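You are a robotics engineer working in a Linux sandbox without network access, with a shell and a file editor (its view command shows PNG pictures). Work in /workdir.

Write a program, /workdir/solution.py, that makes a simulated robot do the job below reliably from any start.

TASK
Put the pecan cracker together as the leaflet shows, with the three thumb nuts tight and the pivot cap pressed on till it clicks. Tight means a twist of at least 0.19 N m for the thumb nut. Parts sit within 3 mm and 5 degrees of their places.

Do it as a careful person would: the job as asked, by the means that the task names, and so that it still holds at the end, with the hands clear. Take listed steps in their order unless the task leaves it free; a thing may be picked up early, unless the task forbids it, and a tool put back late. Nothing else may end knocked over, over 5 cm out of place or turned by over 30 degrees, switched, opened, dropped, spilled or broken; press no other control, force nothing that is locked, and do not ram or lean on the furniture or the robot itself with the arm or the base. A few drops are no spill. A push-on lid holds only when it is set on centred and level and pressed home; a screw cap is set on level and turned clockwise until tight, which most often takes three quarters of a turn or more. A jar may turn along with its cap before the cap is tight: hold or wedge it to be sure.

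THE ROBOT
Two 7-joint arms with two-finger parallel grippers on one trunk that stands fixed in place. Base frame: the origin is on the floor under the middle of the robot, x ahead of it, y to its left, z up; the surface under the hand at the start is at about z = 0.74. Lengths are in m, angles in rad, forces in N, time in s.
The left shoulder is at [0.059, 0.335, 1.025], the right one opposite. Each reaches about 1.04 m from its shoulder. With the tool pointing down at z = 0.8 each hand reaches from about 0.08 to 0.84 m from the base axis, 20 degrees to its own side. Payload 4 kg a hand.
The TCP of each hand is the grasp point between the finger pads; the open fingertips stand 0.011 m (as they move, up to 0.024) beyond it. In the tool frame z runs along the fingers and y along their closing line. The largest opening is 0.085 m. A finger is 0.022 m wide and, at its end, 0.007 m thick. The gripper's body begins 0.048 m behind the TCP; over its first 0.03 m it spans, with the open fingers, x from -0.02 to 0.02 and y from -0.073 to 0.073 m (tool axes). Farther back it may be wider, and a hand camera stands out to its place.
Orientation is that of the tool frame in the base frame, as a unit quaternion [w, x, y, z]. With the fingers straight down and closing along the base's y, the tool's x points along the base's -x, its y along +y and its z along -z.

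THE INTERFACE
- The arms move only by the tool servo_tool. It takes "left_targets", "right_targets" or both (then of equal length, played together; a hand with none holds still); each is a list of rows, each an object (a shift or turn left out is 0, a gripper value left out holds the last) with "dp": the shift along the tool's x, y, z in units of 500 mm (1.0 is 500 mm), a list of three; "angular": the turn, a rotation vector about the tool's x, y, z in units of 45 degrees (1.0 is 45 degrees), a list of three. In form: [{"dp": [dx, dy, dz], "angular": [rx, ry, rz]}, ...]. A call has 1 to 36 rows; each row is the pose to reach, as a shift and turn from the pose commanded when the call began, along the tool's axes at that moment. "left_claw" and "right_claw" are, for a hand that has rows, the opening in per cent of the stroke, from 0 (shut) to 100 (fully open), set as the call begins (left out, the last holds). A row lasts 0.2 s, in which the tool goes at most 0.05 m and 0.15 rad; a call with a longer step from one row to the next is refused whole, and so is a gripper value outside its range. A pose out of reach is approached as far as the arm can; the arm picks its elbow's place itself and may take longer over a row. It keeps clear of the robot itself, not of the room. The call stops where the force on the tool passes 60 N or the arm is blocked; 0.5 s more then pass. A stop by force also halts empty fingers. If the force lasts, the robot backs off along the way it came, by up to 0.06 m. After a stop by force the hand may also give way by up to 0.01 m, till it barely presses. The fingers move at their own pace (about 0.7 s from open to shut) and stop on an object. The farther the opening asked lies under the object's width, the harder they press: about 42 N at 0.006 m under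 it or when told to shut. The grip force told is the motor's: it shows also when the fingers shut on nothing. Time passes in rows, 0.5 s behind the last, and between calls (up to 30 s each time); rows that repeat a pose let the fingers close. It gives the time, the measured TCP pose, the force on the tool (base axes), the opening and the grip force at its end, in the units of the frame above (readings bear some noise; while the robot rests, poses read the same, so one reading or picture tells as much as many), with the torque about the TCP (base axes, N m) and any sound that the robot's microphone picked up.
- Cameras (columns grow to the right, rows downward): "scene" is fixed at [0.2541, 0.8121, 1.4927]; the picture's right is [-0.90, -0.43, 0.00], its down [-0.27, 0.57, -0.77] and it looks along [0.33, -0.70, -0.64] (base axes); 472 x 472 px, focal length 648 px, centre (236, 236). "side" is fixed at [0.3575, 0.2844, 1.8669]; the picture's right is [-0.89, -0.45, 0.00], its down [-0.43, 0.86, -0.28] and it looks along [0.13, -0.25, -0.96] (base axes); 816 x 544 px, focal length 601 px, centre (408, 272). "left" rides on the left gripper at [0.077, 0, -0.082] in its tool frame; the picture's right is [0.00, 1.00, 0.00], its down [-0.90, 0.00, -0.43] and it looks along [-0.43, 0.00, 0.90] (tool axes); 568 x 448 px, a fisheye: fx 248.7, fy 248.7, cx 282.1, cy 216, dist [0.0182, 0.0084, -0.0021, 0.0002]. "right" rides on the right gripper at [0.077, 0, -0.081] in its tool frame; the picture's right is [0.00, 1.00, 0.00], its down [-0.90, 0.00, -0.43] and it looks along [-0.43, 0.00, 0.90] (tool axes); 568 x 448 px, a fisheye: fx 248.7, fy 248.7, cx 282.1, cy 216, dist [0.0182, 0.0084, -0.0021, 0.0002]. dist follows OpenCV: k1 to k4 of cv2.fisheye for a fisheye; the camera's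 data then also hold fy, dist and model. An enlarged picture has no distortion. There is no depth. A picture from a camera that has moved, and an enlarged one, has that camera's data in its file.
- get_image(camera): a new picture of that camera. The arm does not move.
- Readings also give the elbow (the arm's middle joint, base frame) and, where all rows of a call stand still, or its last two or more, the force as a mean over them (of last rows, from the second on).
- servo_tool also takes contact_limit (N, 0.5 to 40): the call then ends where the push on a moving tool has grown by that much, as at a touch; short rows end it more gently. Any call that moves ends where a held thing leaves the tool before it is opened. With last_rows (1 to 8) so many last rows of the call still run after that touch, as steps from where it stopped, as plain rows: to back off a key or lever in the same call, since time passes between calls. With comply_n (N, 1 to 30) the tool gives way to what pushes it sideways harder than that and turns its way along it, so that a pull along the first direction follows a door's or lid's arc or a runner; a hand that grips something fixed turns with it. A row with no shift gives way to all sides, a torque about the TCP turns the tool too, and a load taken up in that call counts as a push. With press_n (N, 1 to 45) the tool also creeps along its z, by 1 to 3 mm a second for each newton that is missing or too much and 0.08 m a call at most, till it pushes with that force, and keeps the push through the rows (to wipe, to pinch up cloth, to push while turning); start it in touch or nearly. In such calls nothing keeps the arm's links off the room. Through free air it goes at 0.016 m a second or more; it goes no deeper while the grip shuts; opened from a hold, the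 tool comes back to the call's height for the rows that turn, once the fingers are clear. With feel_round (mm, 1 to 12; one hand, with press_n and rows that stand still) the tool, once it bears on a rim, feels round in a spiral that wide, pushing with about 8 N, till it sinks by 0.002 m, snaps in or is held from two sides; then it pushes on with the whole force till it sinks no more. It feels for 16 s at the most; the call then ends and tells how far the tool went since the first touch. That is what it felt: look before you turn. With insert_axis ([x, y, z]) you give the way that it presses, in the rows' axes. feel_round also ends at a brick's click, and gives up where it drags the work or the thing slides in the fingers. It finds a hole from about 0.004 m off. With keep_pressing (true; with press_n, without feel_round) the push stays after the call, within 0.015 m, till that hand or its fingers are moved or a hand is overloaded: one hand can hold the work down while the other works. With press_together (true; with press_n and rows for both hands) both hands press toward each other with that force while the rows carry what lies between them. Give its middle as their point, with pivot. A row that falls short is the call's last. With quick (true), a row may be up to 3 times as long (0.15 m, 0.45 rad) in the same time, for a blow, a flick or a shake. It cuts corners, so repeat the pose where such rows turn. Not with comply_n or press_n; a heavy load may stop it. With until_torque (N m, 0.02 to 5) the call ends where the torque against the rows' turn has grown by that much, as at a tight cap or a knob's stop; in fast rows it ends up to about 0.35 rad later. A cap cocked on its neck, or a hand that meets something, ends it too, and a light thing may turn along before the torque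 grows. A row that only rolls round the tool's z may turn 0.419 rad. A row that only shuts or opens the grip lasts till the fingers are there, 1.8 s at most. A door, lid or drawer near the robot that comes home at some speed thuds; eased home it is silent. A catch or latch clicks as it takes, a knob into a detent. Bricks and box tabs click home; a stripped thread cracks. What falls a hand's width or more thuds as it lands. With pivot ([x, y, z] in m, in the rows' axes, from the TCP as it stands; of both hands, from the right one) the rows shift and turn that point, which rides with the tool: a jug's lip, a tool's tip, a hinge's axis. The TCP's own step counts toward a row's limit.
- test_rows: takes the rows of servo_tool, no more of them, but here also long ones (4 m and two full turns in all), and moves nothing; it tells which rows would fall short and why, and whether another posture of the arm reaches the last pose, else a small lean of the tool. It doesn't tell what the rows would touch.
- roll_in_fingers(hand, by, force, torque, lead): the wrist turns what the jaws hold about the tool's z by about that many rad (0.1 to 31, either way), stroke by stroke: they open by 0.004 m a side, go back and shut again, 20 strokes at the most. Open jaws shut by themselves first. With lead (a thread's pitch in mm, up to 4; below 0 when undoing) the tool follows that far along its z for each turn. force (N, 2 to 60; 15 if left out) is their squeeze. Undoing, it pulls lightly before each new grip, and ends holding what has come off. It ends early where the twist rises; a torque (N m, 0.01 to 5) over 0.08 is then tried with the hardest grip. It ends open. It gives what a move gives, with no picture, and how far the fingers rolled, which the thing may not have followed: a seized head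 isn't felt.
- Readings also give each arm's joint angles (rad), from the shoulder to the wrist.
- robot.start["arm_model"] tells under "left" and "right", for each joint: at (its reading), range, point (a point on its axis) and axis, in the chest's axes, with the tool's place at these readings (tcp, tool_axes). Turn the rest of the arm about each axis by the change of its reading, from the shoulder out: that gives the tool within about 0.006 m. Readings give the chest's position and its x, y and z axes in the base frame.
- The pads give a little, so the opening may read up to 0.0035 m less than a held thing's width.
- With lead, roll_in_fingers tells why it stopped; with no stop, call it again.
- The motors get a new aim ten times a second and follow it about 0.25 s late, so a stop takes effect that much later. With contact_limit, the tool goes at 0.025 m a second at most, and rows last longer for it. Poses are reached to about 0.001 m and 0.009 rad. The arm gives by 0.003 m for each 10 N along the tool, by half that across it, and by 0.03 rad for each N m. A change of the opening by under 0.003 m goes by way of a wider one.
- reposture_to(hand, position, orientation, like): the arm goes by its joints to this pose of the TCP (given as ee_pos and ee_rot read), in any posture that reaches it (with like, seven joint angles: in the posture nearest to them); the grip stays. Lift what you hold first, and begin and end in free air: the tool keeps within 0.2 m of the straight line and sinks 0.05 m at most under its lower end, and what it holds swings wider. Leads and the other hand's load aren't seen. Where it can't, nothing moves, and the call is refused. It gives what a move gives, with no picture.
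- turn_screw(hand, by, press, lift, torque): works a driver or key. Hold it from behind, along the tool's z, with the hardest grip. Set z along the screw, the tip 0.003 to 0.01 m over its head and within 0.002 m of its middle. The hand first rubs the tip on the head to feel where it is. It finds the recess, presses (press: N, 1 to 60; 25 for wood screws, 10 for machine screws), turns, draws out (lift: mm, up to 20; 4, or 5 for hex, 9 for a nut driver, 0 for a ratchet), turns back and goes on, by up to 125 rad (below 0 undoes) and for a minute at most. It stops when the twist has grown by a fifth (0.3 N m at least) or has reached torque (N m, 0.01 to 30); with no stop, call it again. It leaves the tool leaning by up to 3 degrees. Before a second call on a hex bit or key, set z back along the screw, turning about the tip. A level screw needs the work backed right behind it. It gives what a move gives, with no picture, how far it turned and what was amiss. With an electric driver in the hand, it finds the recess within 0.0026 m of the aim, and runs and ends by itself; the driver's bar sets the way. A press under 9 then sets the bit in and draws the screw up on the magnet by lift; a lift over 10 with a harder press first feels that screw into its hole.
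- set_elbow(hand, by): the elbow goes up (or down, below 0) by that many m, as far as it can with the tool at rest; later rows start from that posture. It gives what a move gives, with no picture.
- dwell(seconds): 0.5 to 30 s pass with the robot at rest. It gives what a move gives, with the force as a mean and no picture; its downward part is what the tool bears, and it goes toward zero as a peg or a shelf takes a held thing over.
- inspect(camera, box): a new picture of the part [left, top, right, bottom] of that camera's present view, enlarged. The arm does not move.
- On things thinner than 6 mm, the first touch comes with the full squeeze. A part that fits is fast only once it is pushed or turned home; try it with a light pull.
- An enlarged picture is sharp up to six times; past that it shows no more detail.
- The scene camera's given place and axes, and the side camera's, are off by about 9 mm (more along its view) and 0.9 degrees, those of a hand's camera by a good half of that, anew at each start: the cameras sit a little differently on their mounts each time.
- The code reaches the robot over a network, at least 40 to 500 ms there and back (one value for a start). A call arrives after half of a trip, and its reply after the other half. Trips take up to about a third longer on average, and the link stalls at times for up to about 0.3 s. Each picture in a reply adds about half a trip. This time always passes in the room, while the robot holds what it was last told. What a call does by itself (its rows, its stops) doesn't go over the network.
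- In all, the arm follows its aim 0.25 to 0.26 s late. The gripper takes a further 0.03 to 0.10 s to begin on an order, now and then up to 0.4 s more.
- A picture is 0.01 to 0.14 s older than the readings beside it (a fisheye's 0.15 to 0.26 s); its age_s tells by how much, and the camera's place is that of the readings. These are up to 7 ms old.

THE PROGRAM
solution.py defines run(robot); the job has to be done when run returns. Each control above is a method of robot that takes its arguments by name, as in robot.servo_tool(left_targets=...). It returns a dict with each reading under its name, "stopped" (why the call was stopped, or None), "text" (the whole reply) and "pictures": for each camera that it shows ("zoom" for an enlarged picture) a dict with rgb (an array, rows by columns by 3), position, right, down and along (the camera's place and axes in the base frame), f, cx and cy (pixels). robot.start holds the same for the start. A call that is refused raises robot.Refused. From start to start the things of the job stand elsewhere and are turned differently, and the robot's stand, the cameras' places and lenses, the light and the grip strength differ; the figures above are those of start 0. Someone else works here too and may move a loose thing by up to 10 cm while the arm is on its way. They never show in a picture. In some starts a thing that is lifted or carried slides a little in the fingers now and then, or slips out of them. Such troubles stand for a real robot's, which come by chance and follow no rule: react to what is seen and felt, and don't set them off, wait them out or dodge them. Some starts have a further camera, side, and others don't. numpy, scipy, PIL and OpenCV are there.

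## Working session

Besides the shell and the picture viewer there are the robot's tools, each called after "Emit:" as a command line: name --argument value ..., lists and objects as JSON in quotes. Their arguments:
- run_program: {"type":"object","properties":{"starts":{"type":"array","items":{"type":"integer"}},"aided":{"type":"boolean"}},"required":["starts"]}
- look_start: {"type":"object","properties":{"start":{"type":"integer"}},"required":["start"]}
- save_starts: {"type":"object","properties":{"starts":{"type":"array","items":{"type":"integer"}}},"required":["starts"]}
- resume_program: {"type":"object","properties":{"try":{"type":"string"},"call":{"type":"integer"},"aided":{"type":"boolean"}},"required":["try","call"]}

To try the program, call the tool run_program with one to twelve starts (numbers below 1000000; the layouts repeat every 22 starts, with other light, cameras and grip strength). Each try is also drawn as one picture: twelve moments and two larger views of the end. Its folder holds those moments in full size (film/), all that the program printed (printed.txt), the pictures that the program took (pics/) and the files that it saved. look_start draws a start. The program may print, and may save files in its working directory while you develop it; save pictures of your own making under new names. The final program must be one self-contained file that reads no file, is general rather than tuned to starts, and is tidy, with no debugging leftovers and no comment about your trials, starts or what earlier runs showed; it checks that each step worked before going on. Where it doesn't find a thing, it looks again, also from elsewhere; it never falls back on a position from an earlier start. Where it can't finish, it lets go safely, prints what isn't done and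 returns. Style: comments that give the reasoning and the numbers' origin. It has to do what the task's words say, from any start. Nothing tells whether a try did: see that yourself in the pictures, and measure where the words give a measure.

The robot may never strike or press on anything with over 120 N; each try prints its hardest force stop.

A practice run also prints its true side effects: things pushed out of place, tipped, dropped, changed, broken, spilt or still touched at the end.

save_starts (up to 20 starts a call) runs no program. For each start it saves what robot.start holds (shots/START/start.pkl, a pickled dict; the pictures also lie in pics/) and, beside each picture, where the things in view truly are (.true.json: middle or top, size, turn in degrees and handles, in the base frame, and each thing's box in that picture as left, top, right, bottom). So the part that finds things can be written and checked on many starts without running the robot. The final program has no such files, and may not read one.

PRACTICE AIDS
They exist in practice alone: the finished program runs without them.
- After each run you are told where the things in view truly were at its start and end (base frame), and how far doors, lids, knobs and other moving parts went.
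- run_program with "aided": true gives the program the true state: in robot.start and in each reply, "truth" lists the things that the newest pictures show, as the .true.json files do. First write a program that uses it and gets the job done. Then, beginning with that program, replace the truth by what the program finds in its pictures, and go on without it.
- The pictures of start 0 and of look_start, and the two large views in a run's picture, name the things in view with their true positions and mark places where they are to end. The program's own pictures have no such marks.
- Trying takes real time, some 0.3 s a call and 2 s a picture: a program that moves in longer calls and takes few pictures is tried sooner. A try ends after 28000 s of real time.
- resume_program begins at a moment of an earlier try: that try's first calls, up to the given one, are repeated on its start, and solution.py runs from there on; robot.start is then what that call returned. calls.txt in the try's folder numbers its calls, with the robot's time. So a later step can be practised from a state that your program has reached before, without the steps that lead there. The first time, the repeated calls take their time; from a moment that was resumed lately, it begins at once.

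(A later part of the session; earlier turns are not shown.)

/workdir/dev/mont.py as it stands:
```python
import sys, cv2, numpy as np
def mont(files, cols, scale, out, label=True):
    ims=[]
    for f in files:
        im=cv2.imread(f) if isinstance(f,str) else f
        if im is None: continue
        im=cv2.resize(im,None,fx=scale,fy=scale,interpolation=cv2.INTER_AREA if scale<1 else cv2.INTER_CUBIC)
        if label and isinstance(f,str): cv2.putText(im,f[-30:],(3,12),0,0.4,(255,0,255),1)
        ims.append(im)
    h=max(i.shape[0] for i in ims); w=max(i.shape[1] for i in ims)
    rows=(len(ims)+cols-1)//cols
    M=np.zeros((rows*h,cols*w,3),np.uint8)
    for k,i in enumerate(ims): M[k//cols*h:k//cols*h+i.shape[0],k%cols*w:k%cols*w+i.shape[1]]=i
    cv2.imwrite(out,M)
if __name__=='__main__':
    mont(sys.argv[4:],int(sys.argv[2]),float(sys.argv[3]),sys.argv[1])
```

View /workdir/out/m1.png

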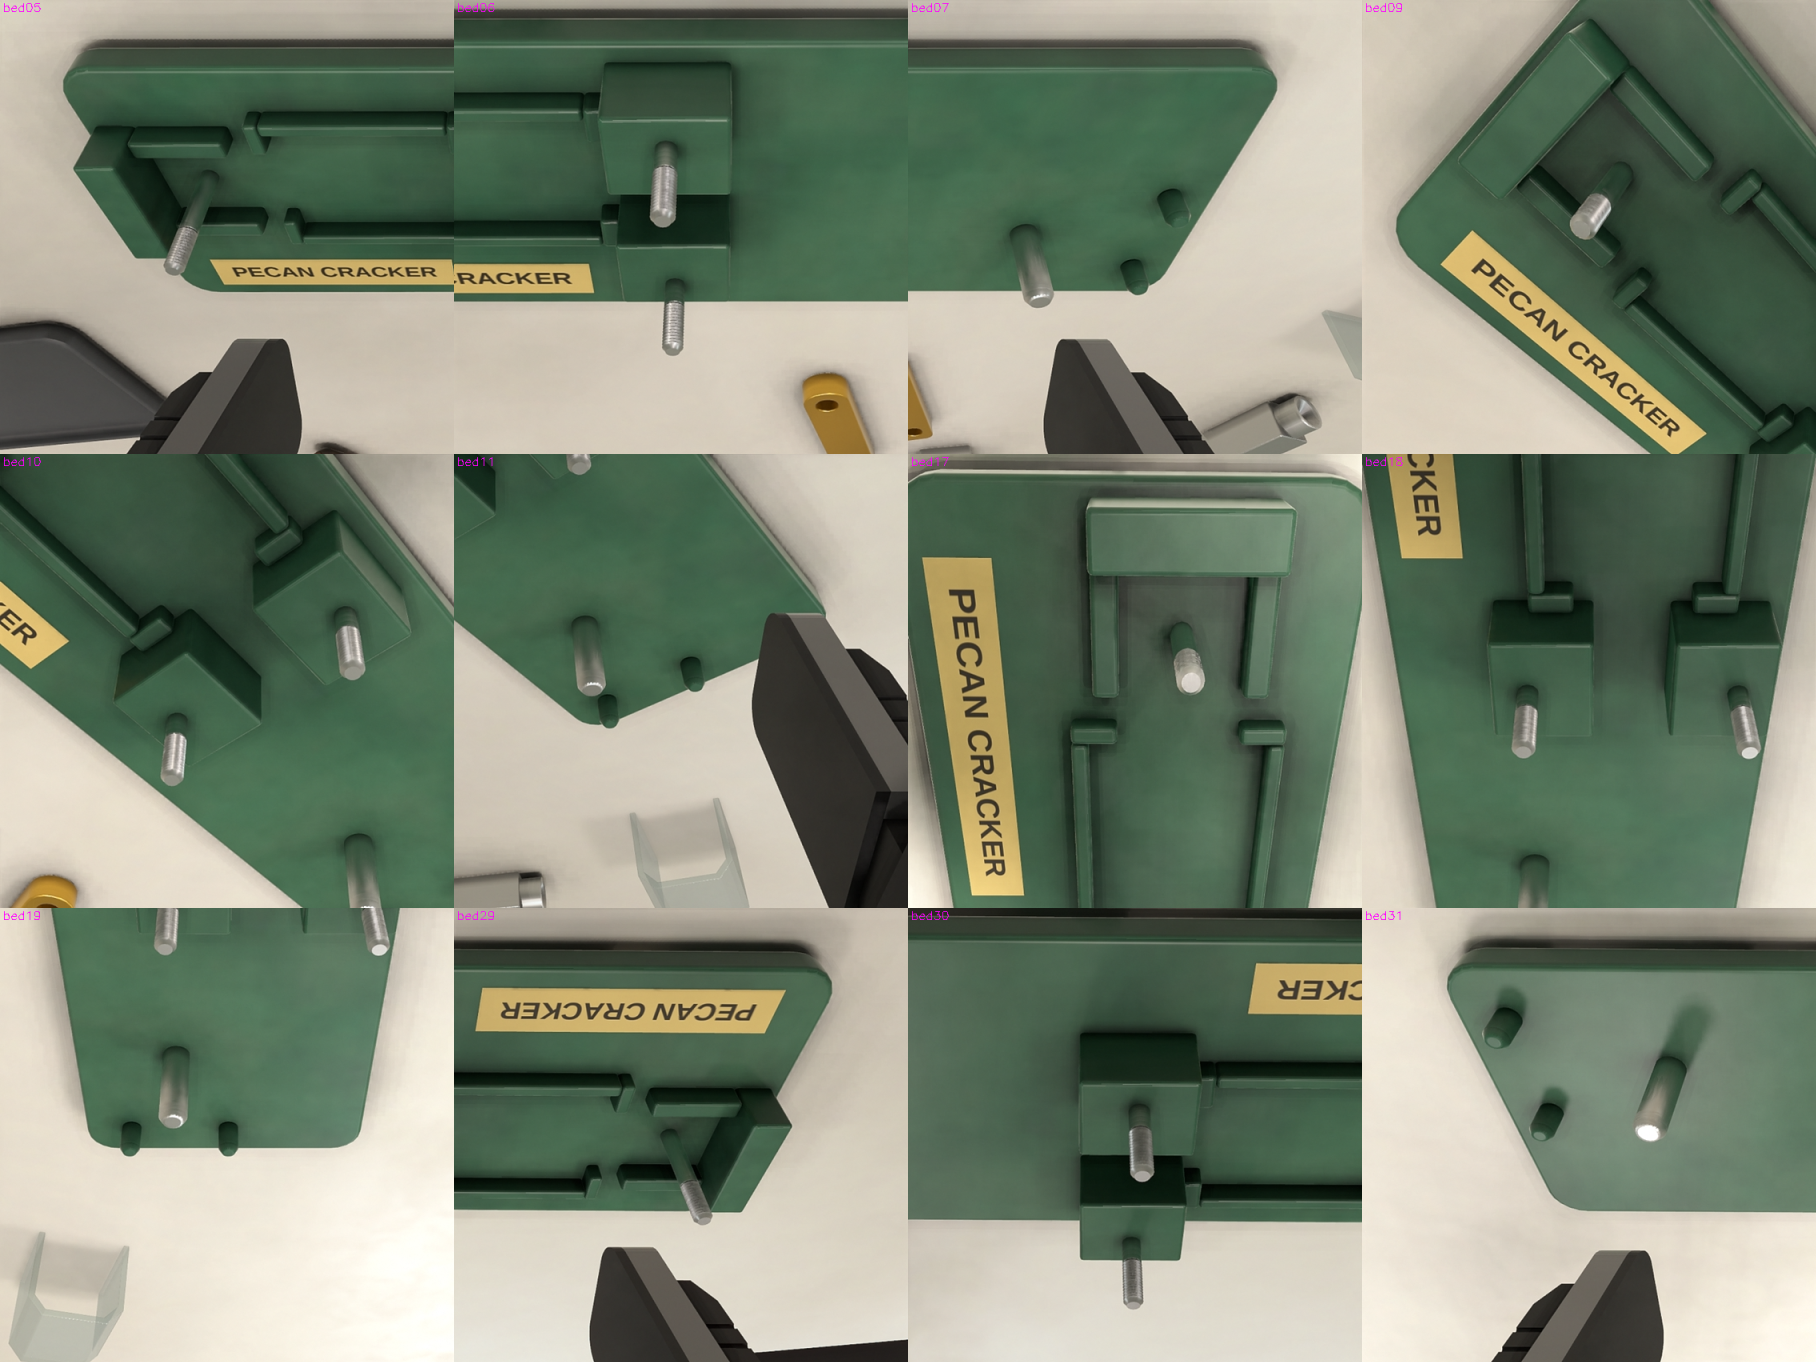

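View /workdir/out/m2.png

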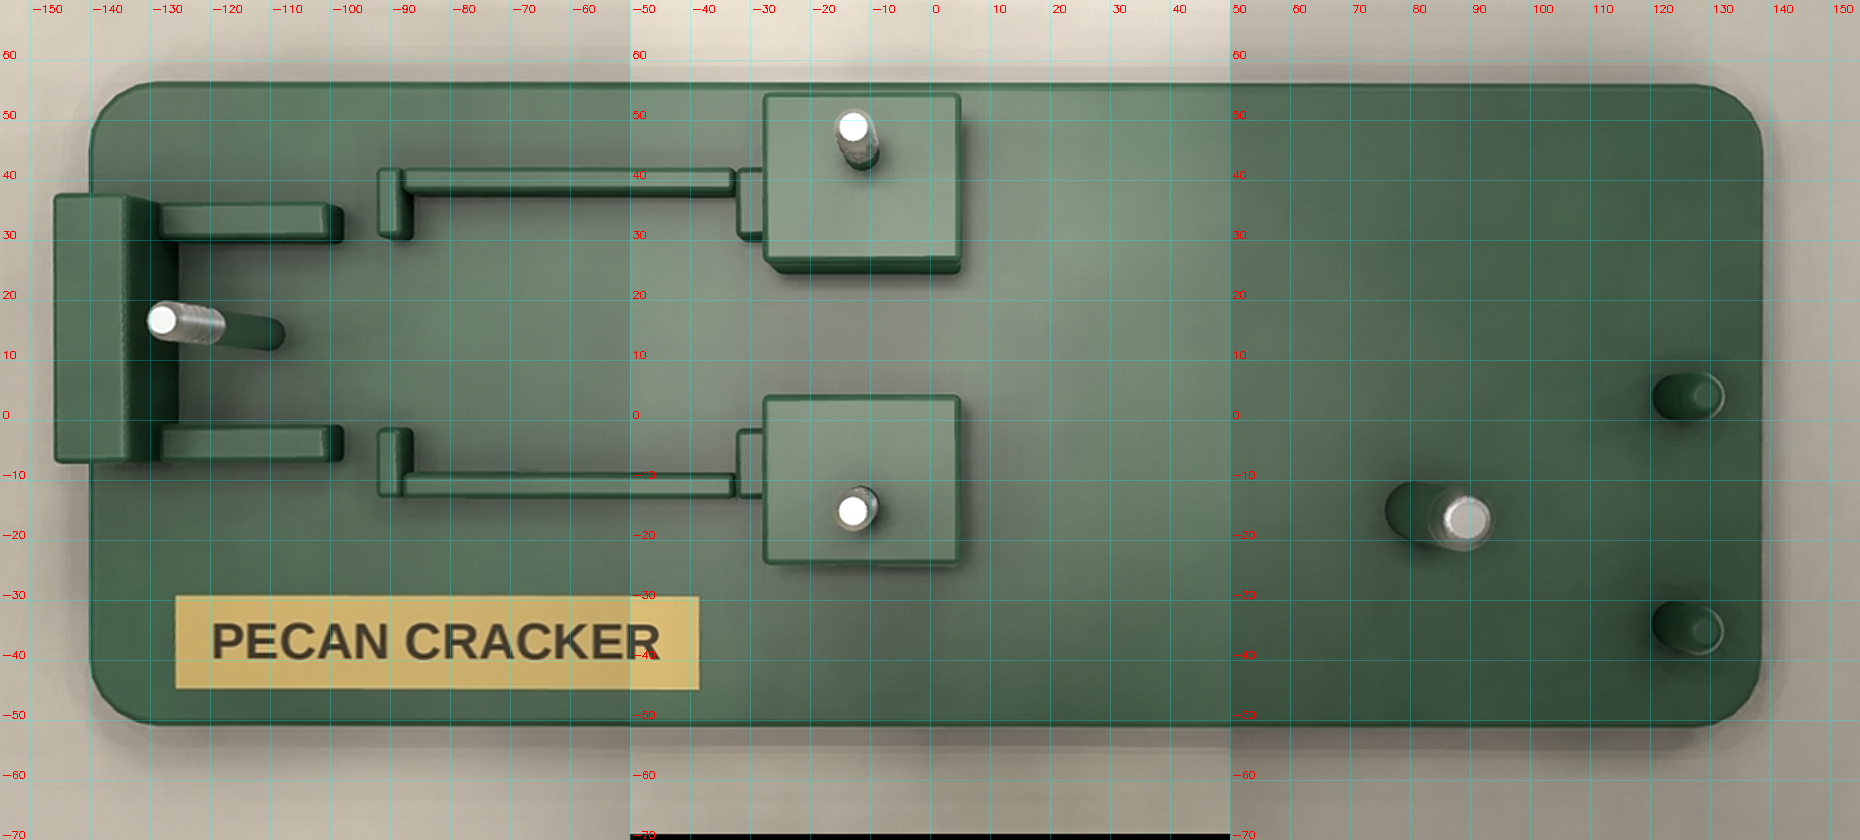

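```bash
cd /workdir; cat > dev/em.py <<'E'
import numpy as np, cv2
from scipy.spatial.transform import Rotation as Rot
MM=1e-3
def ring(x,y,r,n=24):
    a=np.arange(n)*2*np.pi/n
    return np.c_[x+r*np.cos(a),y+r*np.sin(a)]
def outline(x0,x1,y0,y1,r=0,r1=None):
    if not r: return np.array([[x1,y1],[x0,y1],[x0,y0],[x1,y0]],float)
    r1=r if r1 is None else r1
    a=np.radians(np.linspace(0,90,6))
    return np.vstack([np.c_[x+q*np.cos(a+k*np.pi/2),y+q*np.sin(a+k*np.pi/2)] for k,(x,y,q) in enumerate(((x1-r1,y1-r1,r1),(x0+r,y1-r,r),(x0+r,y0+r,r),(x1-r1,y0+r1,r1)))])
def at(poly,z): return np.c_[poly,np.full(len(poly),z)]
def prism(poly,z0,z1): return np.array([at(poly,z0),at(poly,z1)])
def box(x0,x1,y0,y1,z0,z1,r=0,r1=None): return prism(outline(x0,x1,min(y0,y1),max(y0,y1),r,r1),z0,z1)
def lathe(x,y,*prof): return np.array([at(ring(x,y,r),z) for r,z in prof])
def lying(s): return s[...,[2,0,1]]
class Shape:
    def __init__(self,solids,marks=(),step=1.5,clear=False):
        self.clear=clear
        V=[];E=[];self.planes=[];o=0
        for s in solids:
            K,M,_=s.shape
            nx=np.roll(s,-1,1)
            side=np.cross(nx[1:]-s[:-1],s[1:]-nx[:-1]); side/=np.linalg.norm(side,axis=2,keepdims=True)
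            cap=np.cross(s[0,M//3]-s[0,0],s[0,2*M//3]-s[0,0]); cap/=np.linalg.norm(cap)
            N=np.concatenate([np.tile(-cap,(1,M,1)),side,np.tile(cap,(1,M,1))])
            n=np.vstack([side.reshape(-1,3),-cap,cap]); q=np.vstack([s[:-1].reshape(-1,3),s[0,0],s[-1,0]])
            self.planes.append((n,(n*q).sum(1)*MM))
            for k in range(K):
                for m in range(M):
                    E.append((o+k*M+m,o+k*M+(m+1)%M,N[k,m],N[k+1,m],len(self.planes)-1))
                    if k<K-1: E.append((o+k*M+m,o+(k+1)*M+m,side[k,m-1],side[k,m],len(self.planes)-1))
            V.append(s.reshape(-1,3)); o+=K*M
        up=np.array([0,0,1.])
        for c in marks:
            for m in range(len(c)): E.append((o+m,o+(m+1)%len(c),up,up*0,-1))
            V.append(c); o+=len(c)
        self.V=np.vstack(V)*MM
        S=[]
        for i,j,a,b,sid in E:
            L=np.linalg.norm(self.V[i]-self.V[j])/MM
            if L<1e-6: continue
            n=max(1,int(round(L/step)))
            for t in (np.arange(n)+.5)/n: S.append((i,j,t,*a,*b,sid,min(1,L/n/step)))
        S=np.array(S); i=S[:,0].astype(int); j=S[:,1].astype(int)
        P=self.V[i]+(self.V[j]-self.V[i])*S[:,2:3]
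        keep=np.ones(len(S),bool)
        for k,(n,d) in enumerate(self.planes): keep&=~(((P@n.T-d).max(1)<0.1*MM)&(S[:,9]!=k)&(S[:,9]>=0))
        S=S[keep]; self.i=i[keep]; self.j=j[keep]; self.t=S[:,2:3]; self.P=P[keep]
        T=self.V[self.j]-self.V[self.i]; self.T=T/np.linalg.norm(T,axis=1,keepdims=True)
        self.n1=S[:,3:6]; self.n2=S[:,6:9]; self.w=S[:,10]; self.sid=S[:,9]
        self.sharp=(self.n1*self.n2).sum(1)<0.85
    def hides(self,eye,P):
        hid=np.zeros(len(P),bool)
        for n,d in self.planes:
            a=P@n.T-d+0.15*MM; b=eye@n.T-d+0.15*MM
            with np.errstate(all='ignore'): t=a/(a-b)
            lo=np.where(a>0,np.where(b>0,2,t),0).max(1); hi=np.where((b>0)&(a<=0),t,1).min(1)
            hid|=lo<hi
        return hid
    def visible(self,eye):
        v=eye-self.P
        f1=(v*self.n1).sum(1)>0; f2=(v*self.n2).sum(1)>0
        idx=np.flatnonzero(np.where(self.sharp,f1|f2,f1^f2))
        return idx[~self.hides(eye,self.P[idx])]
def project(pic,cal,X):
    A=np.array([pic['right'],pic['down'],pic['along']])
    C=((X-pic['position'])@A.T-cal[:3])@Rot.from_rotvec(cal[3:6]).as_matrix()
    f=pic['f']*(1+cal[6])
    if pic.get('model')=='fisheye':
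        r=np.hypot(C[:,0],C[:,1])+1e-12; th=np.arctan2(r,C[:,2]); k=pic['dist']
        s=th*(1+k[0]*th**2+k[1]*th**4+k[2]*th**6+k[3]*th**8)/r
    else: s=1/np.maximum(C[:,2],1e-3)
    return C[:,:2]*(f*s)[:,None]+[pic['cx']-.5,pic['cy']-.5]
def eye(pic,cal): return pic['position']+cal[:3]@np.array([pic['right'],pic['down'],pic['along']])
def prep(pic):
    if 'img' not in pic:
        g=np.log(cv2.GaussianBlur(pic['rgb'].astype(np.float32),(0,0),0.8)+25)
        pic['img']=np.dstack([g.mean(2),2*(g[...,0]-g[...,1]),1.0*(g[...,2]-(g[...,0]+g[...,1])/2)])
    return pic['img']
def measure(pic,uv,nrm,reach):
    img=prep(pic); R=int(np.ceil(reach))+2
    s=np.arange(-R,R+1,dtype=np.float32); tan=nrm[:,::-1]*[-1,1]
    prof=0
    for o in (-1.5,0,1.5):
        q=(uv+o*tan)[:,None]+nrm[:,None]*s[None,:,None]
        prof=prof+cv2.remap(img,q[...,0].astype(np.float32),q[...,1].astype(np.float32),cv2.INTER_LINEAR,borderMode=cv2.BORDER_REPLICATE)/3
    g=np.linalg.norm(prof[:,2:]-prof[:,:-2],axis=2)/2; s=s[1:-1]
    peak=(g[:,1:-1]>=g[:,:-2])&(g[:,1:-1]>g[:,2:])
    sc=peak*np.sqrt(g[:,1:-1])*np.exp(-0.5*(s[1:-1]/(0.6*reach))**2)
    k=sc.argmax(1)+1; r=np.arange(len(uv))
    a,b,c=g[r,k-1],g[r,k],g[r,k+1]
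    d=s[k]+np.clip(0.5*(a-c)/np.minimum(a-2*b+c,-1e-9),-.5,.5)
    return d,np.where(sc.max(1)>0,b,0)
def pose(v):
    return np.array(v[:3]),Rot.from_rotvec(v[3:6]).as_matrix()
def samples(shape,pic,cal,p,R):
    idx=shape.visible(R.T@(eye(pic,cal)-p))
    X=shape.P[idx]@R.T+p
    uv=project(pic,cal,X); t=project(pic,cal,X+shape.T[idx]@R.T*1e-4)-uv
    L=np.linalg.norm(t,axis=1)+1e-12; nrm=t[:,::-1]*[-1,1]/L[:,None]
    h,w=pic['rgb'].shape[:2]
    ok=(uv>4).all(1)&(uv[:,0]<w-5)&(uv[:,1]<h-5)
    return idx[ok],uv[ok],nrm[ok],L[ok]*10
def draw(shape,pic,cal,p,R,s=1,im=None,col=(255,0,255)):
    if im is None: im=cv2.resize(pic['rgb'][:,:,::-1],None,fx=s,fy=s,interpolation=cv2.INTER_CUBIC)
    for u in samples(shape,pic,cal,p,R)[1]:
        cv2.circle(im,tuple(np.round(((u+.5)*s-.5)*16).astype(int)),int(12*min(s,1.3)),col,-1,cv2.LINE_AA,4)
    return im
E
cat > dev/geo.py <<'E'
import sys,pickle,glob
sys.path.insert(0,'/workdir/dev')
from em import *
from mont import mont
def load(f): return pickle.load(open(f,'rb'))
def geofit(build,G,free,pics,cal,pv,calfree,pfree,reaches,step=1.5,verbose=True):
    G=dict(G); cal=np.array(cal,float); pv=np.array(pv,float)
    def verts(G):
        s,m=build(G); return np.vstack([x.reshape(-1,3) for x in s]+list(m))*MM
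    for reach in reaches:
        sh=Shape(*build(G),step=step); p,R=pose(pv)
        obs=[]
        for pic in pics:
            idx,uv,nrm,L=samples(sh,pic,cal,p,R)
            if len(idx)<5: continue
            ppm=pic['f']/np.linalg.norm(p-pic['position'])*MM
            d,g=measure(pic,uv,nrm,max(2.,reach*ppm))
            obs.append((pic,idx,uv+nrm*d[:,None],nrm,np.clip(g/0.05,0,1)**2*sh.w[idx],ppm))
        def res(x):
            g=dict(G); c=cal.copy(); v=pv.copy()
            for k,a in zip(free,x): g[k]+=a
            c[calfree]+=x[len(free):len(free)+len(calfree)]*1e-3; v[pfree]+=x[len(free)+len(calfree):]*1e-3
            V=verts(g); P=V[sh.i]+(V[sh.j]-V[sh.i])*sh.t; p,R=pose(v); X=P@R.T+p
            return np.concatenate([((project(pic,c,X[idx])-t)*n).sum(1)/ppm for pic,idx,t,n,w,ppm in obs]),g,c,v
        n=len(free)+len(calfree)+len(pfree); r0=res(np.zeros(n))[0]
        J=np.array([(res(np.eye(n)[k]*0.01)[0]-r0)/0.01 for k in range(n)]).T
        w0=np.concatenate([o[4] for o in obs]); x=np.zeros(n)
        for it in range(8):
            r=r0+J@x; w=w0/(1+(r/max(0.15,reach*0.25))**2)
            H=J.T@(J*w[:,None])+np.eye(n)*0.02
            x=-np.linalg.solve(H,J.T@(w*r0))
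        r,G,cal,pv=res(x)
        if verbose: print('reach',reach,'med',np.round(np.median(abs(r[w0>0.5])),3),'cal',np.round(cal*1e3,2),'pose',np.round(pv[:3]*1e3,2),np.round(np.degrees(pv[3:]),2))
    print({k:round(float(v),2) for k,v in G.items()})
    return G,cal,pv
def bed(g):
    y=g['y']
    S=[box(-145,145,-g['W'],g['W'],g['z0'],g['z1'],g['r'])]
    z=g['z1']
    S.append(box(g['wx0'],g['wx1'],y-g['wy'],y+g['wy'],z,g['wz']))
    for s in (1,-1):
        S.append(box(g['tx0'],g['tx1'],y+s*g['ty0'],y+s*g['ty1'],z,g['tz']))
        S.append(box(g['wx1'],g['ax1'],y+s*g['ay0'],y+s*g['ay1'],z,g['az']))
        S.append(box(g['gx1'],g['gx2'],y+s*g['gy0'],y+s*g['gy1'],z,g['gz']))
        S.append(box(g['gx0'],g['gx1'],y+s*g['gy2'],y+s*g['gy1'],z,g['gz']))
        S.append(box(g['gx2'],g['gx3'],y+s*g['gy2'],y+s*g['gy1'],z,g['gz']))
        S.append(lathe(g['sx'],g['sy']+s*g['sd'],(g['sr'],g['tz']+9),(g['sr'],g['sz']-g['sc']),(g['sr2'],g['sz'])))
        S.append(lathe(g['px'],g['py']+s*g['pd'],(g['pr'],z),(g['pr'],g['pz']-2),(g['pr']-1.5,g['pz'])))
    S.append(lathe(g['Ax'],g['Ay'],(g['sr'],z+26),(g['sr'],g['Az']-g['sc']),(g['sr2'],g['Az'])))
    S.append(lathe(g['Px'],g['Py'],(g['Pr'],z),(g['Pr'],g['Pz']-g['Pc']),(g['Pr2'],g['Pz'])))
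    return S,[at(outline(g['lx0'],g['lx1'],g['ly0'],g['ly1']),z+g['lz'])]
BED=dict(y=12,W=56,z0=2,z1=12,r=12,wx0=-141,wx1=-129.5,wy=21,wz=32,tx0=-25.7,tx1=6,ty0=10.6,ty1=37,tz=32,ax1=-101,ay0=15.7,ay1=21,az=18,gx0=-93,gx1=-89,gx2=-31.5,gx3=-27,gy0=24,gy1=27.8,gy2=16,gz=18,sx=-10,sy=12,sd=28,sr=3,sr2=2,sc=1.5,sz=56,px=130,py=-18,pd=20,pr=3.7,pz=22,Ax=-114,Ay=12,Az=58,Px=85,Py=-18,Pr=4.8,Pr2=3,Pc=2,Pz=44,lx0=-130,lx1=-39,ly0=-49.5,ly1=-33.3,lz=0)
E
python3 - <<'E'
import sys; sys.path.insert(0,'dev')
from geo import *
pics=[load(f) for f in sorted(glob.glob('runs/007_start21/bed*.pkl'))]
def slab(g):
    s,m=bed(g); return s[:1],m
G,cal,pv=geofit(slab,BED,[],pics,[0,0,-0.008,0,0,0,0],[0.45,0.038,0.74,0,0,np.radians(79)],[0,1,2,3,4,5],[0,1,5],[8,8,6,4,3,2],step=4)
G,cal,pv=geofit(slab,G,['W','z0','z1','r','lx0','lx1','ly0','ly1'],pics,cal,pv,[0,1,2,3,4,5],[0,1,5],[2,2,1.5,1,1],step=4)
pickle.dump((G,cal,pv),open('out/bed1.pkl','wb'))
sh=Shape(*bed(G))
mont([draw(sh,pics[i],cal,*pose(pv)) for i in (5,6,7,9,10,11,17,18,19,29,30,31)],4,0.85,'out/m1.png')
E
```

```text
reach 8 med 0.535 cal [  1.2    0.29 -11.02 -13.95  -1.79  -1.43   0.  ] pose [450.14  37.7  740.  ] [ 0.    0.   78.95]
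reach 8 med 0.397 cal [  1.33   1.42 -10.86 -11.55  -2.32   0.55   0.  ] pose [450.18  37.82 740.  ] [ 0.    0.   78.83]
reach 6 med 0.368 cal [  1.18   1.63 -10.83 -11.03  -1.82   0.47   0.  ] pose [450.2  37.8 740. ] [ 0.    0.   78.83]
reach 4 med 0.333 cal [  1.06   1.73 -10.84 -10.75  -1.44  -0.06   0.  ] pose [450.2   37.78 740.  ] [ 0.    0.   78.87]
reach 3 med 0.317 cal [  1.02   1.85 -10.84 -10.36  -1.32  -0.15   0.  ] pose [450.21  37.75 740.  ] [ 0.    0.   78.89]
reach 2 med 0.272 cal [  1.03   2.53 -10.84  -8.25  -1.39  -0.05   0.  ] pose [450.23  37.7  740.  ] [ 0.    0.   78.89]
{'y': 12.0, 'W': 56.0, 'z0': 2.0, 'z1': 12.0, 'r': 12.0, 'wx0': -141.0, 'wx1': -129.5, 'wy': 21.0, 'wz': 32.0, 'tx0': -25.7, 'tx1': 6.0, 'ty0': 10.6, 'ty1': 37.0, 'tz': 32.0, 'ax1': -101.0, 'ay0': 15.7, 'ay1': 21.0, 'az': 18.0, 'gx0': -93.0, 'gx1': -89.0, 'gx2': -31.5, 'gx3': -27.0, 'gy0': 24.0, 'gy1': 27.8, 'gy2': 16.0, 'gz': 18.0, 'sx': -10.0, 'sy': 12.0, 'sd': 28.0, 'sr': 3.0, 'sr2': 2.0, 'sc': 1.5, 'sz': 56.0, 'px': 130.0, 'py': -18.0, 'pd': 20.0, 'pr': 3.7, 'pz': 22.0, 'Ax': -114.0, 'Ay': 12.0, 'Az': 58.0, 'Px': 85.0, 'Py': -18.0, 'Pr': 4.8, 'Pr2': 3.0, 'Pc': 2.0, 'Pz': 44.0, 'lx0': -130.0, 'lx1': -39.0, 'ly0': -49.5, 'ly1': -33.3, 'lz': 0.0}
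reach 2 med 0.167 cal [  0.92   3.66 -11.06  -5.52  -0.96  -0.66   0.  ] pose [450.23  37.74 740.  ] [ 0.    0.   78.94]
reach 2 med 0.169 cal [  0.91   3.72 -11.04  -5.36  -0.91  -0.65   0.  ] pose [450.25  37.74 740.  ] [ 0.    0.   78.94]
reach 1.5 med 0.165 cal [  0.96   3.78 -11.02  -5.14  -1.07  -0.69   0.  ] pose [450.25  37.74 740.  ] [ 0.    0.   78.94]
reach 1 med 0.154 cal [  1.     3.84 -11.    -4.99  -1.21  -0.72   0.  ] pose [450.24  37.75 740.  ] [ 0.    0.   78.94]
reach 1 med 0.154 cal [  1.01   3.85 -10.99  -4.95  -1.22  -0.74   0.  ] pose [450.24  37.75 740.  ] [ 0.    0.   78.94]
{'y': 12.0, 'W': 55.82, 'z0': 4.05, 'z1': 12.52, 'r': 11.74, 'wx0': -141.0, 'wx1': -129.5, 'wy': 21.0, 'wz': 32.0, 'tx0': -25.7, 'tx1': 6.0, 'ty0': 10.6, 'ty1': 37.0, 'tz': 32.0, 'ax1': -101.0, 'ay0': 15.7, 'ay1': 21.0, 'az': 18.0, 'gx0': -93.0, 'gx1': -89.0, 'gx2': -31.5, 'gx3': -27.0, 'gy0': 24.0, 'gy1': 27.8, 'gy2': 16.0, 'gz': 18.0, 'sx': -10.0, 'sy': 12.0, 'sd': 28.0, 'sr': 3.0, 'sr2': 2.0, 'sc': 1.5, 'sz': 56.0, 'px': 130.0, 'py': -18.0, 'pd': 20.0, 'pr': 3.7, 'pz': 22.0, 'Ax': -114.0, 'Ay': 12.0, 'Az': 58.0, 'Px': 85.0, 'Py': -18.0, 'Pr': 4.8, 'Pr2': 3.0, 'Pc': 2.0, 'Pz': 44.0, 'lx0': -130.39, 'lx1': -39.06, 'ly0': -49.6, 'ly1': -33.08, 'lz': 0.0}
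```

View /workdir/out/m1.png

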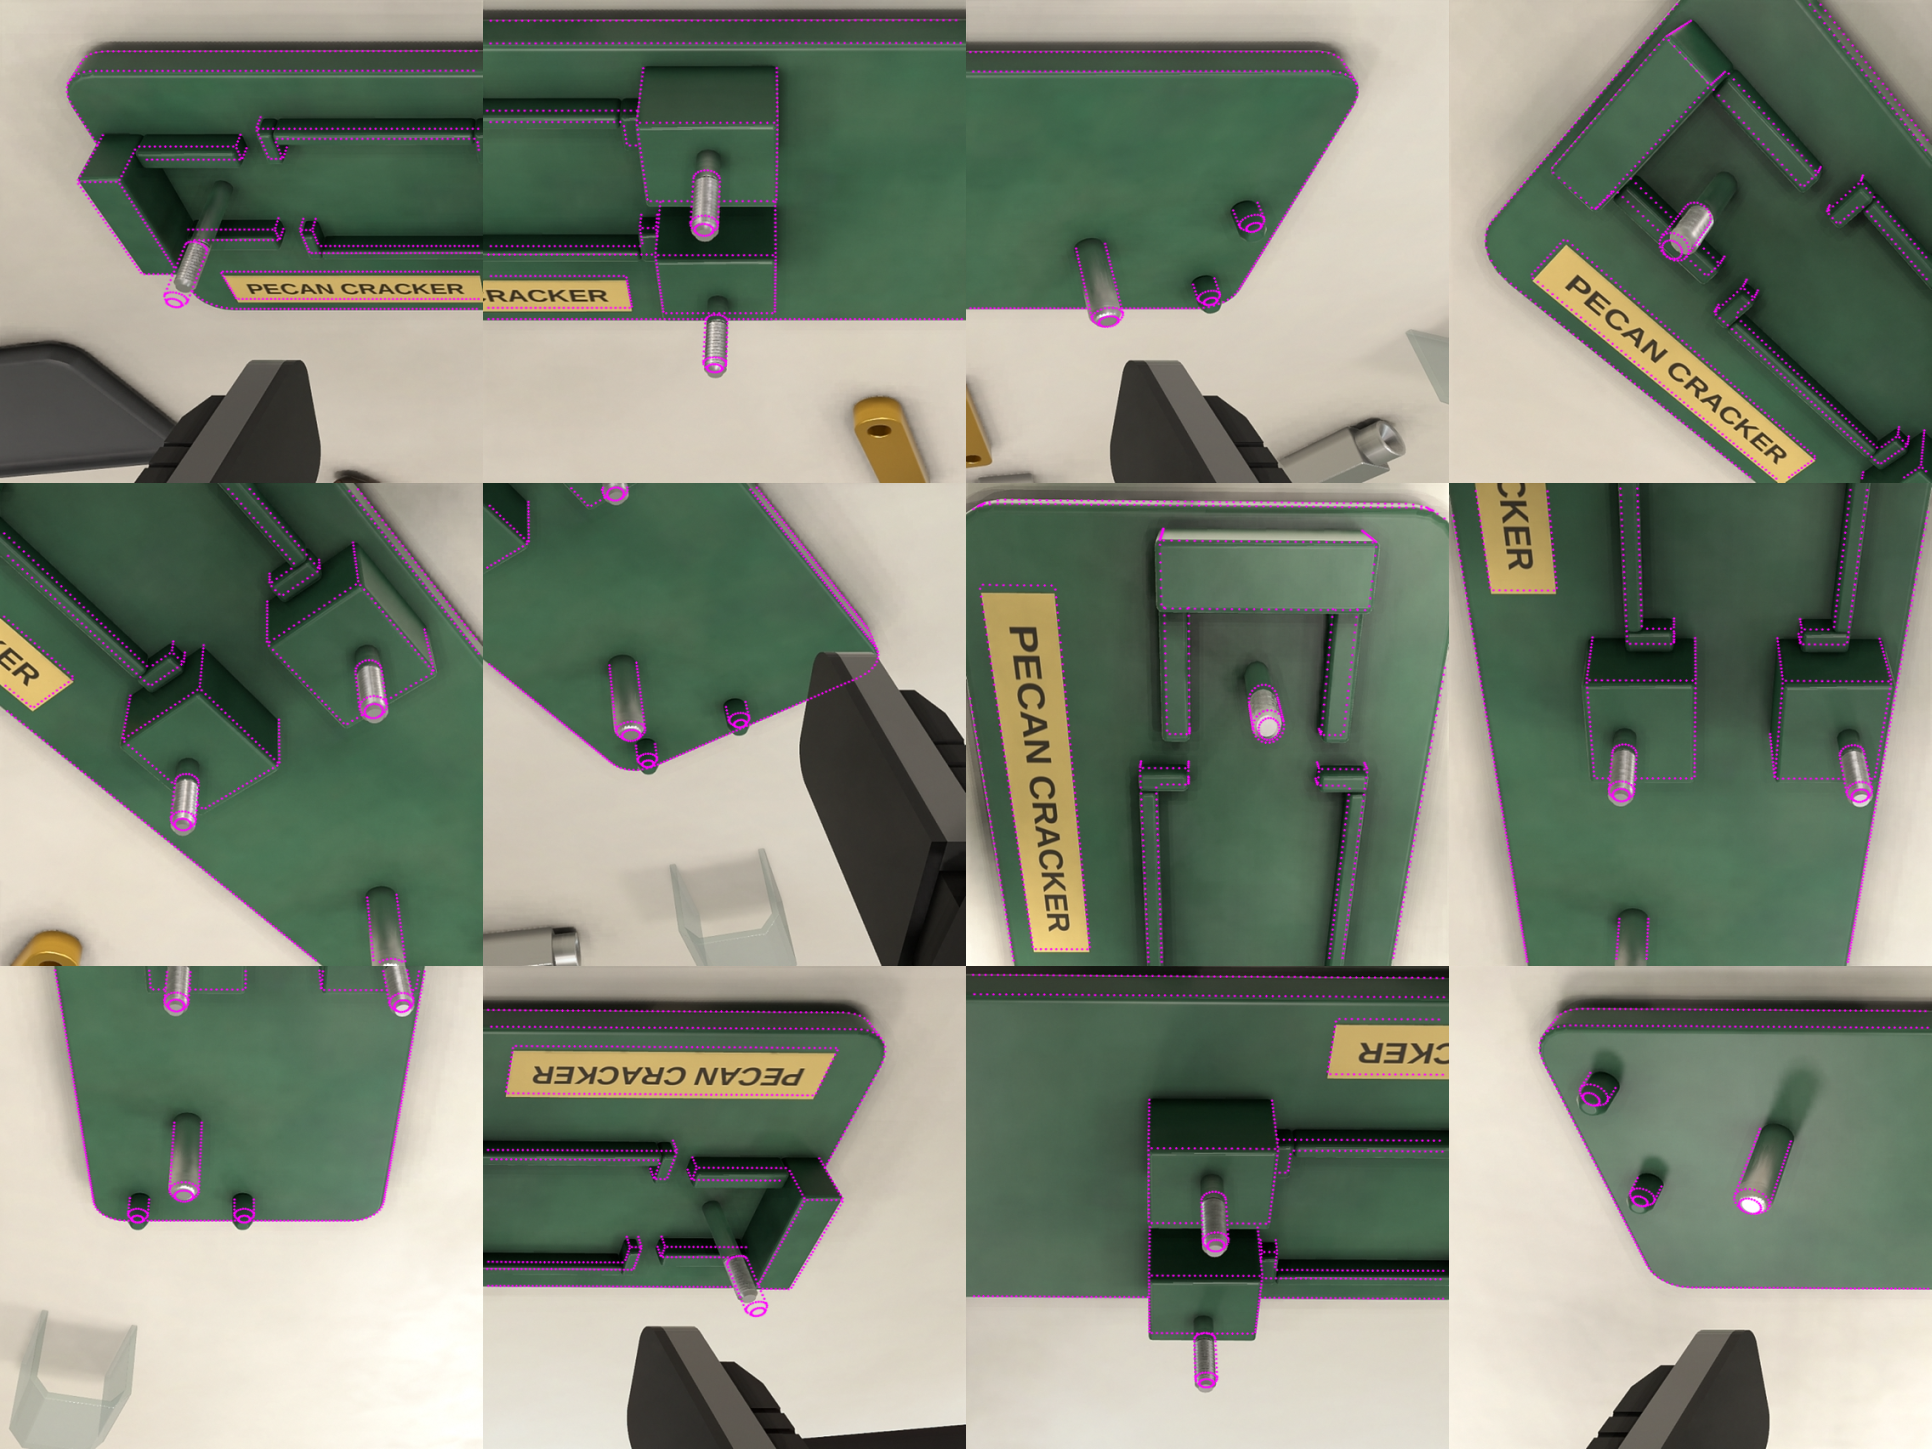

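```bash
cd /workdir; python3 - <<'E'
import sys; sys.path.insert(0,'dev')
from geo import *
pics=[load(f) for f in sorted(glob.glob('runs/007_start21/bed*.pkl'))]
G,cal,pv=load('out/bed1.pkl')
G.update(z1=14,sz=58,Az=54,pz=25,tz=34,wz=34,az=20,gz=20,Pz=44)
free=[k for k in G if k!='lz']
G,cal,pv=geofit(bed,G,free,pics,cal,pv,[0,1,2,3,4,5,6],[0,1,5],[2,1.5,1.2,1,0.8,0.6],step=2.5)
pickle.dump((G,cal,pv),open('out/bed2.pkl','wb'))
sh=Shape(*bed(G))
mont([draw(sh,pics[i],cal,*pose(pv)) for i in (5,6,7,17,18,19)],3,1.1,'out/m1.png')
E
```

```text
reach 2 med 0.236 cal [  0.94   3.09 -10.71  -7.96  -0.97  -1.3   -4.02] pose [450.2   37.68 740.  ] [ 0.    0.   78.98]
reach 1.5 med 0.211 cal [  0.88   2.9  -11.44  -8.75  -0.78  -1.24  -1.42] pose [450.17  37.61 740.  ] [ 0.    0.   78.98]
reach 1.2 med 0.196 cal [  0.89   2.72 -11.86  -9.46  -0.8   -1.29   0.13] pose [450.15  37.56 740.  ] [ 0.    0.   78.98]
reach 1 med 0.188 cal [  0.94   2.69 -12.1   -9.58  -0.98  -1.04   0.94] pose [450.14  37.53 740.  ] [ 0.    0.   78.97]
reach 0.8 med 0.184 cal [  0.93   2.67 -12.3   -9.65  -0.93  -1.14   1.77] pose [450.14  37.5  740.  ] [ 0.    0.   78.97]
reach 0.6 med 0.181 cal [  0.93   2.64 -12.47  -9.73  -0.91  -1.17   2.46] pose [450.14  37.48 740.  ] [ 0.    0.   78.98]
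{'y': 12.09, 'W': 55.59, 'z0': 2.87, 'z1': 13.68, 'r': 11.61, 'wx0': -141.06, 'wx1': -129.12, 'wy': 21.82, 'wz': 31.48, 'tx0': -25.42, 'tx1': 6.21, 'ty0': 10.86, 'ty1': 37.88, 'tz': 33.92, 'ax1': -100.54, 'ay0': 15.89, 'ay1': 21.89, 'az': 21.43, 'gx0': -92.41, 'gx1': -88.39, 'gx2': -31.65, 'gx3': -26.26, 'gy0': 24.01, 'gy1': 27.97, 'gy2': 16.41, 'gz': 20.41, 'sx': -9.66, 'sy': 12.01, 'sd': 28.19, 'sr': 3.03, 'sr2': 2.06, 'sc': 1.76, 'sz': 57.66, 'px': 130.03, 'py': -18.13, 'pd': 19.6, 'pr': 3.82, 'pz': 25.75, 'Ax': -113.39, 'Ay': 12.01, 'Az': 53.01, 'Px': 84.86, 'Py': -18.15, 'Pr': 5.01, 'Pr2': 3.73, 'Pc': 1.98, 'Pz': 43.45, 'lx0': -129.6, 'lx1': -38.73, 'ly0': -49.5, 'ly1': -33.07, 'lz': 0.0}
```

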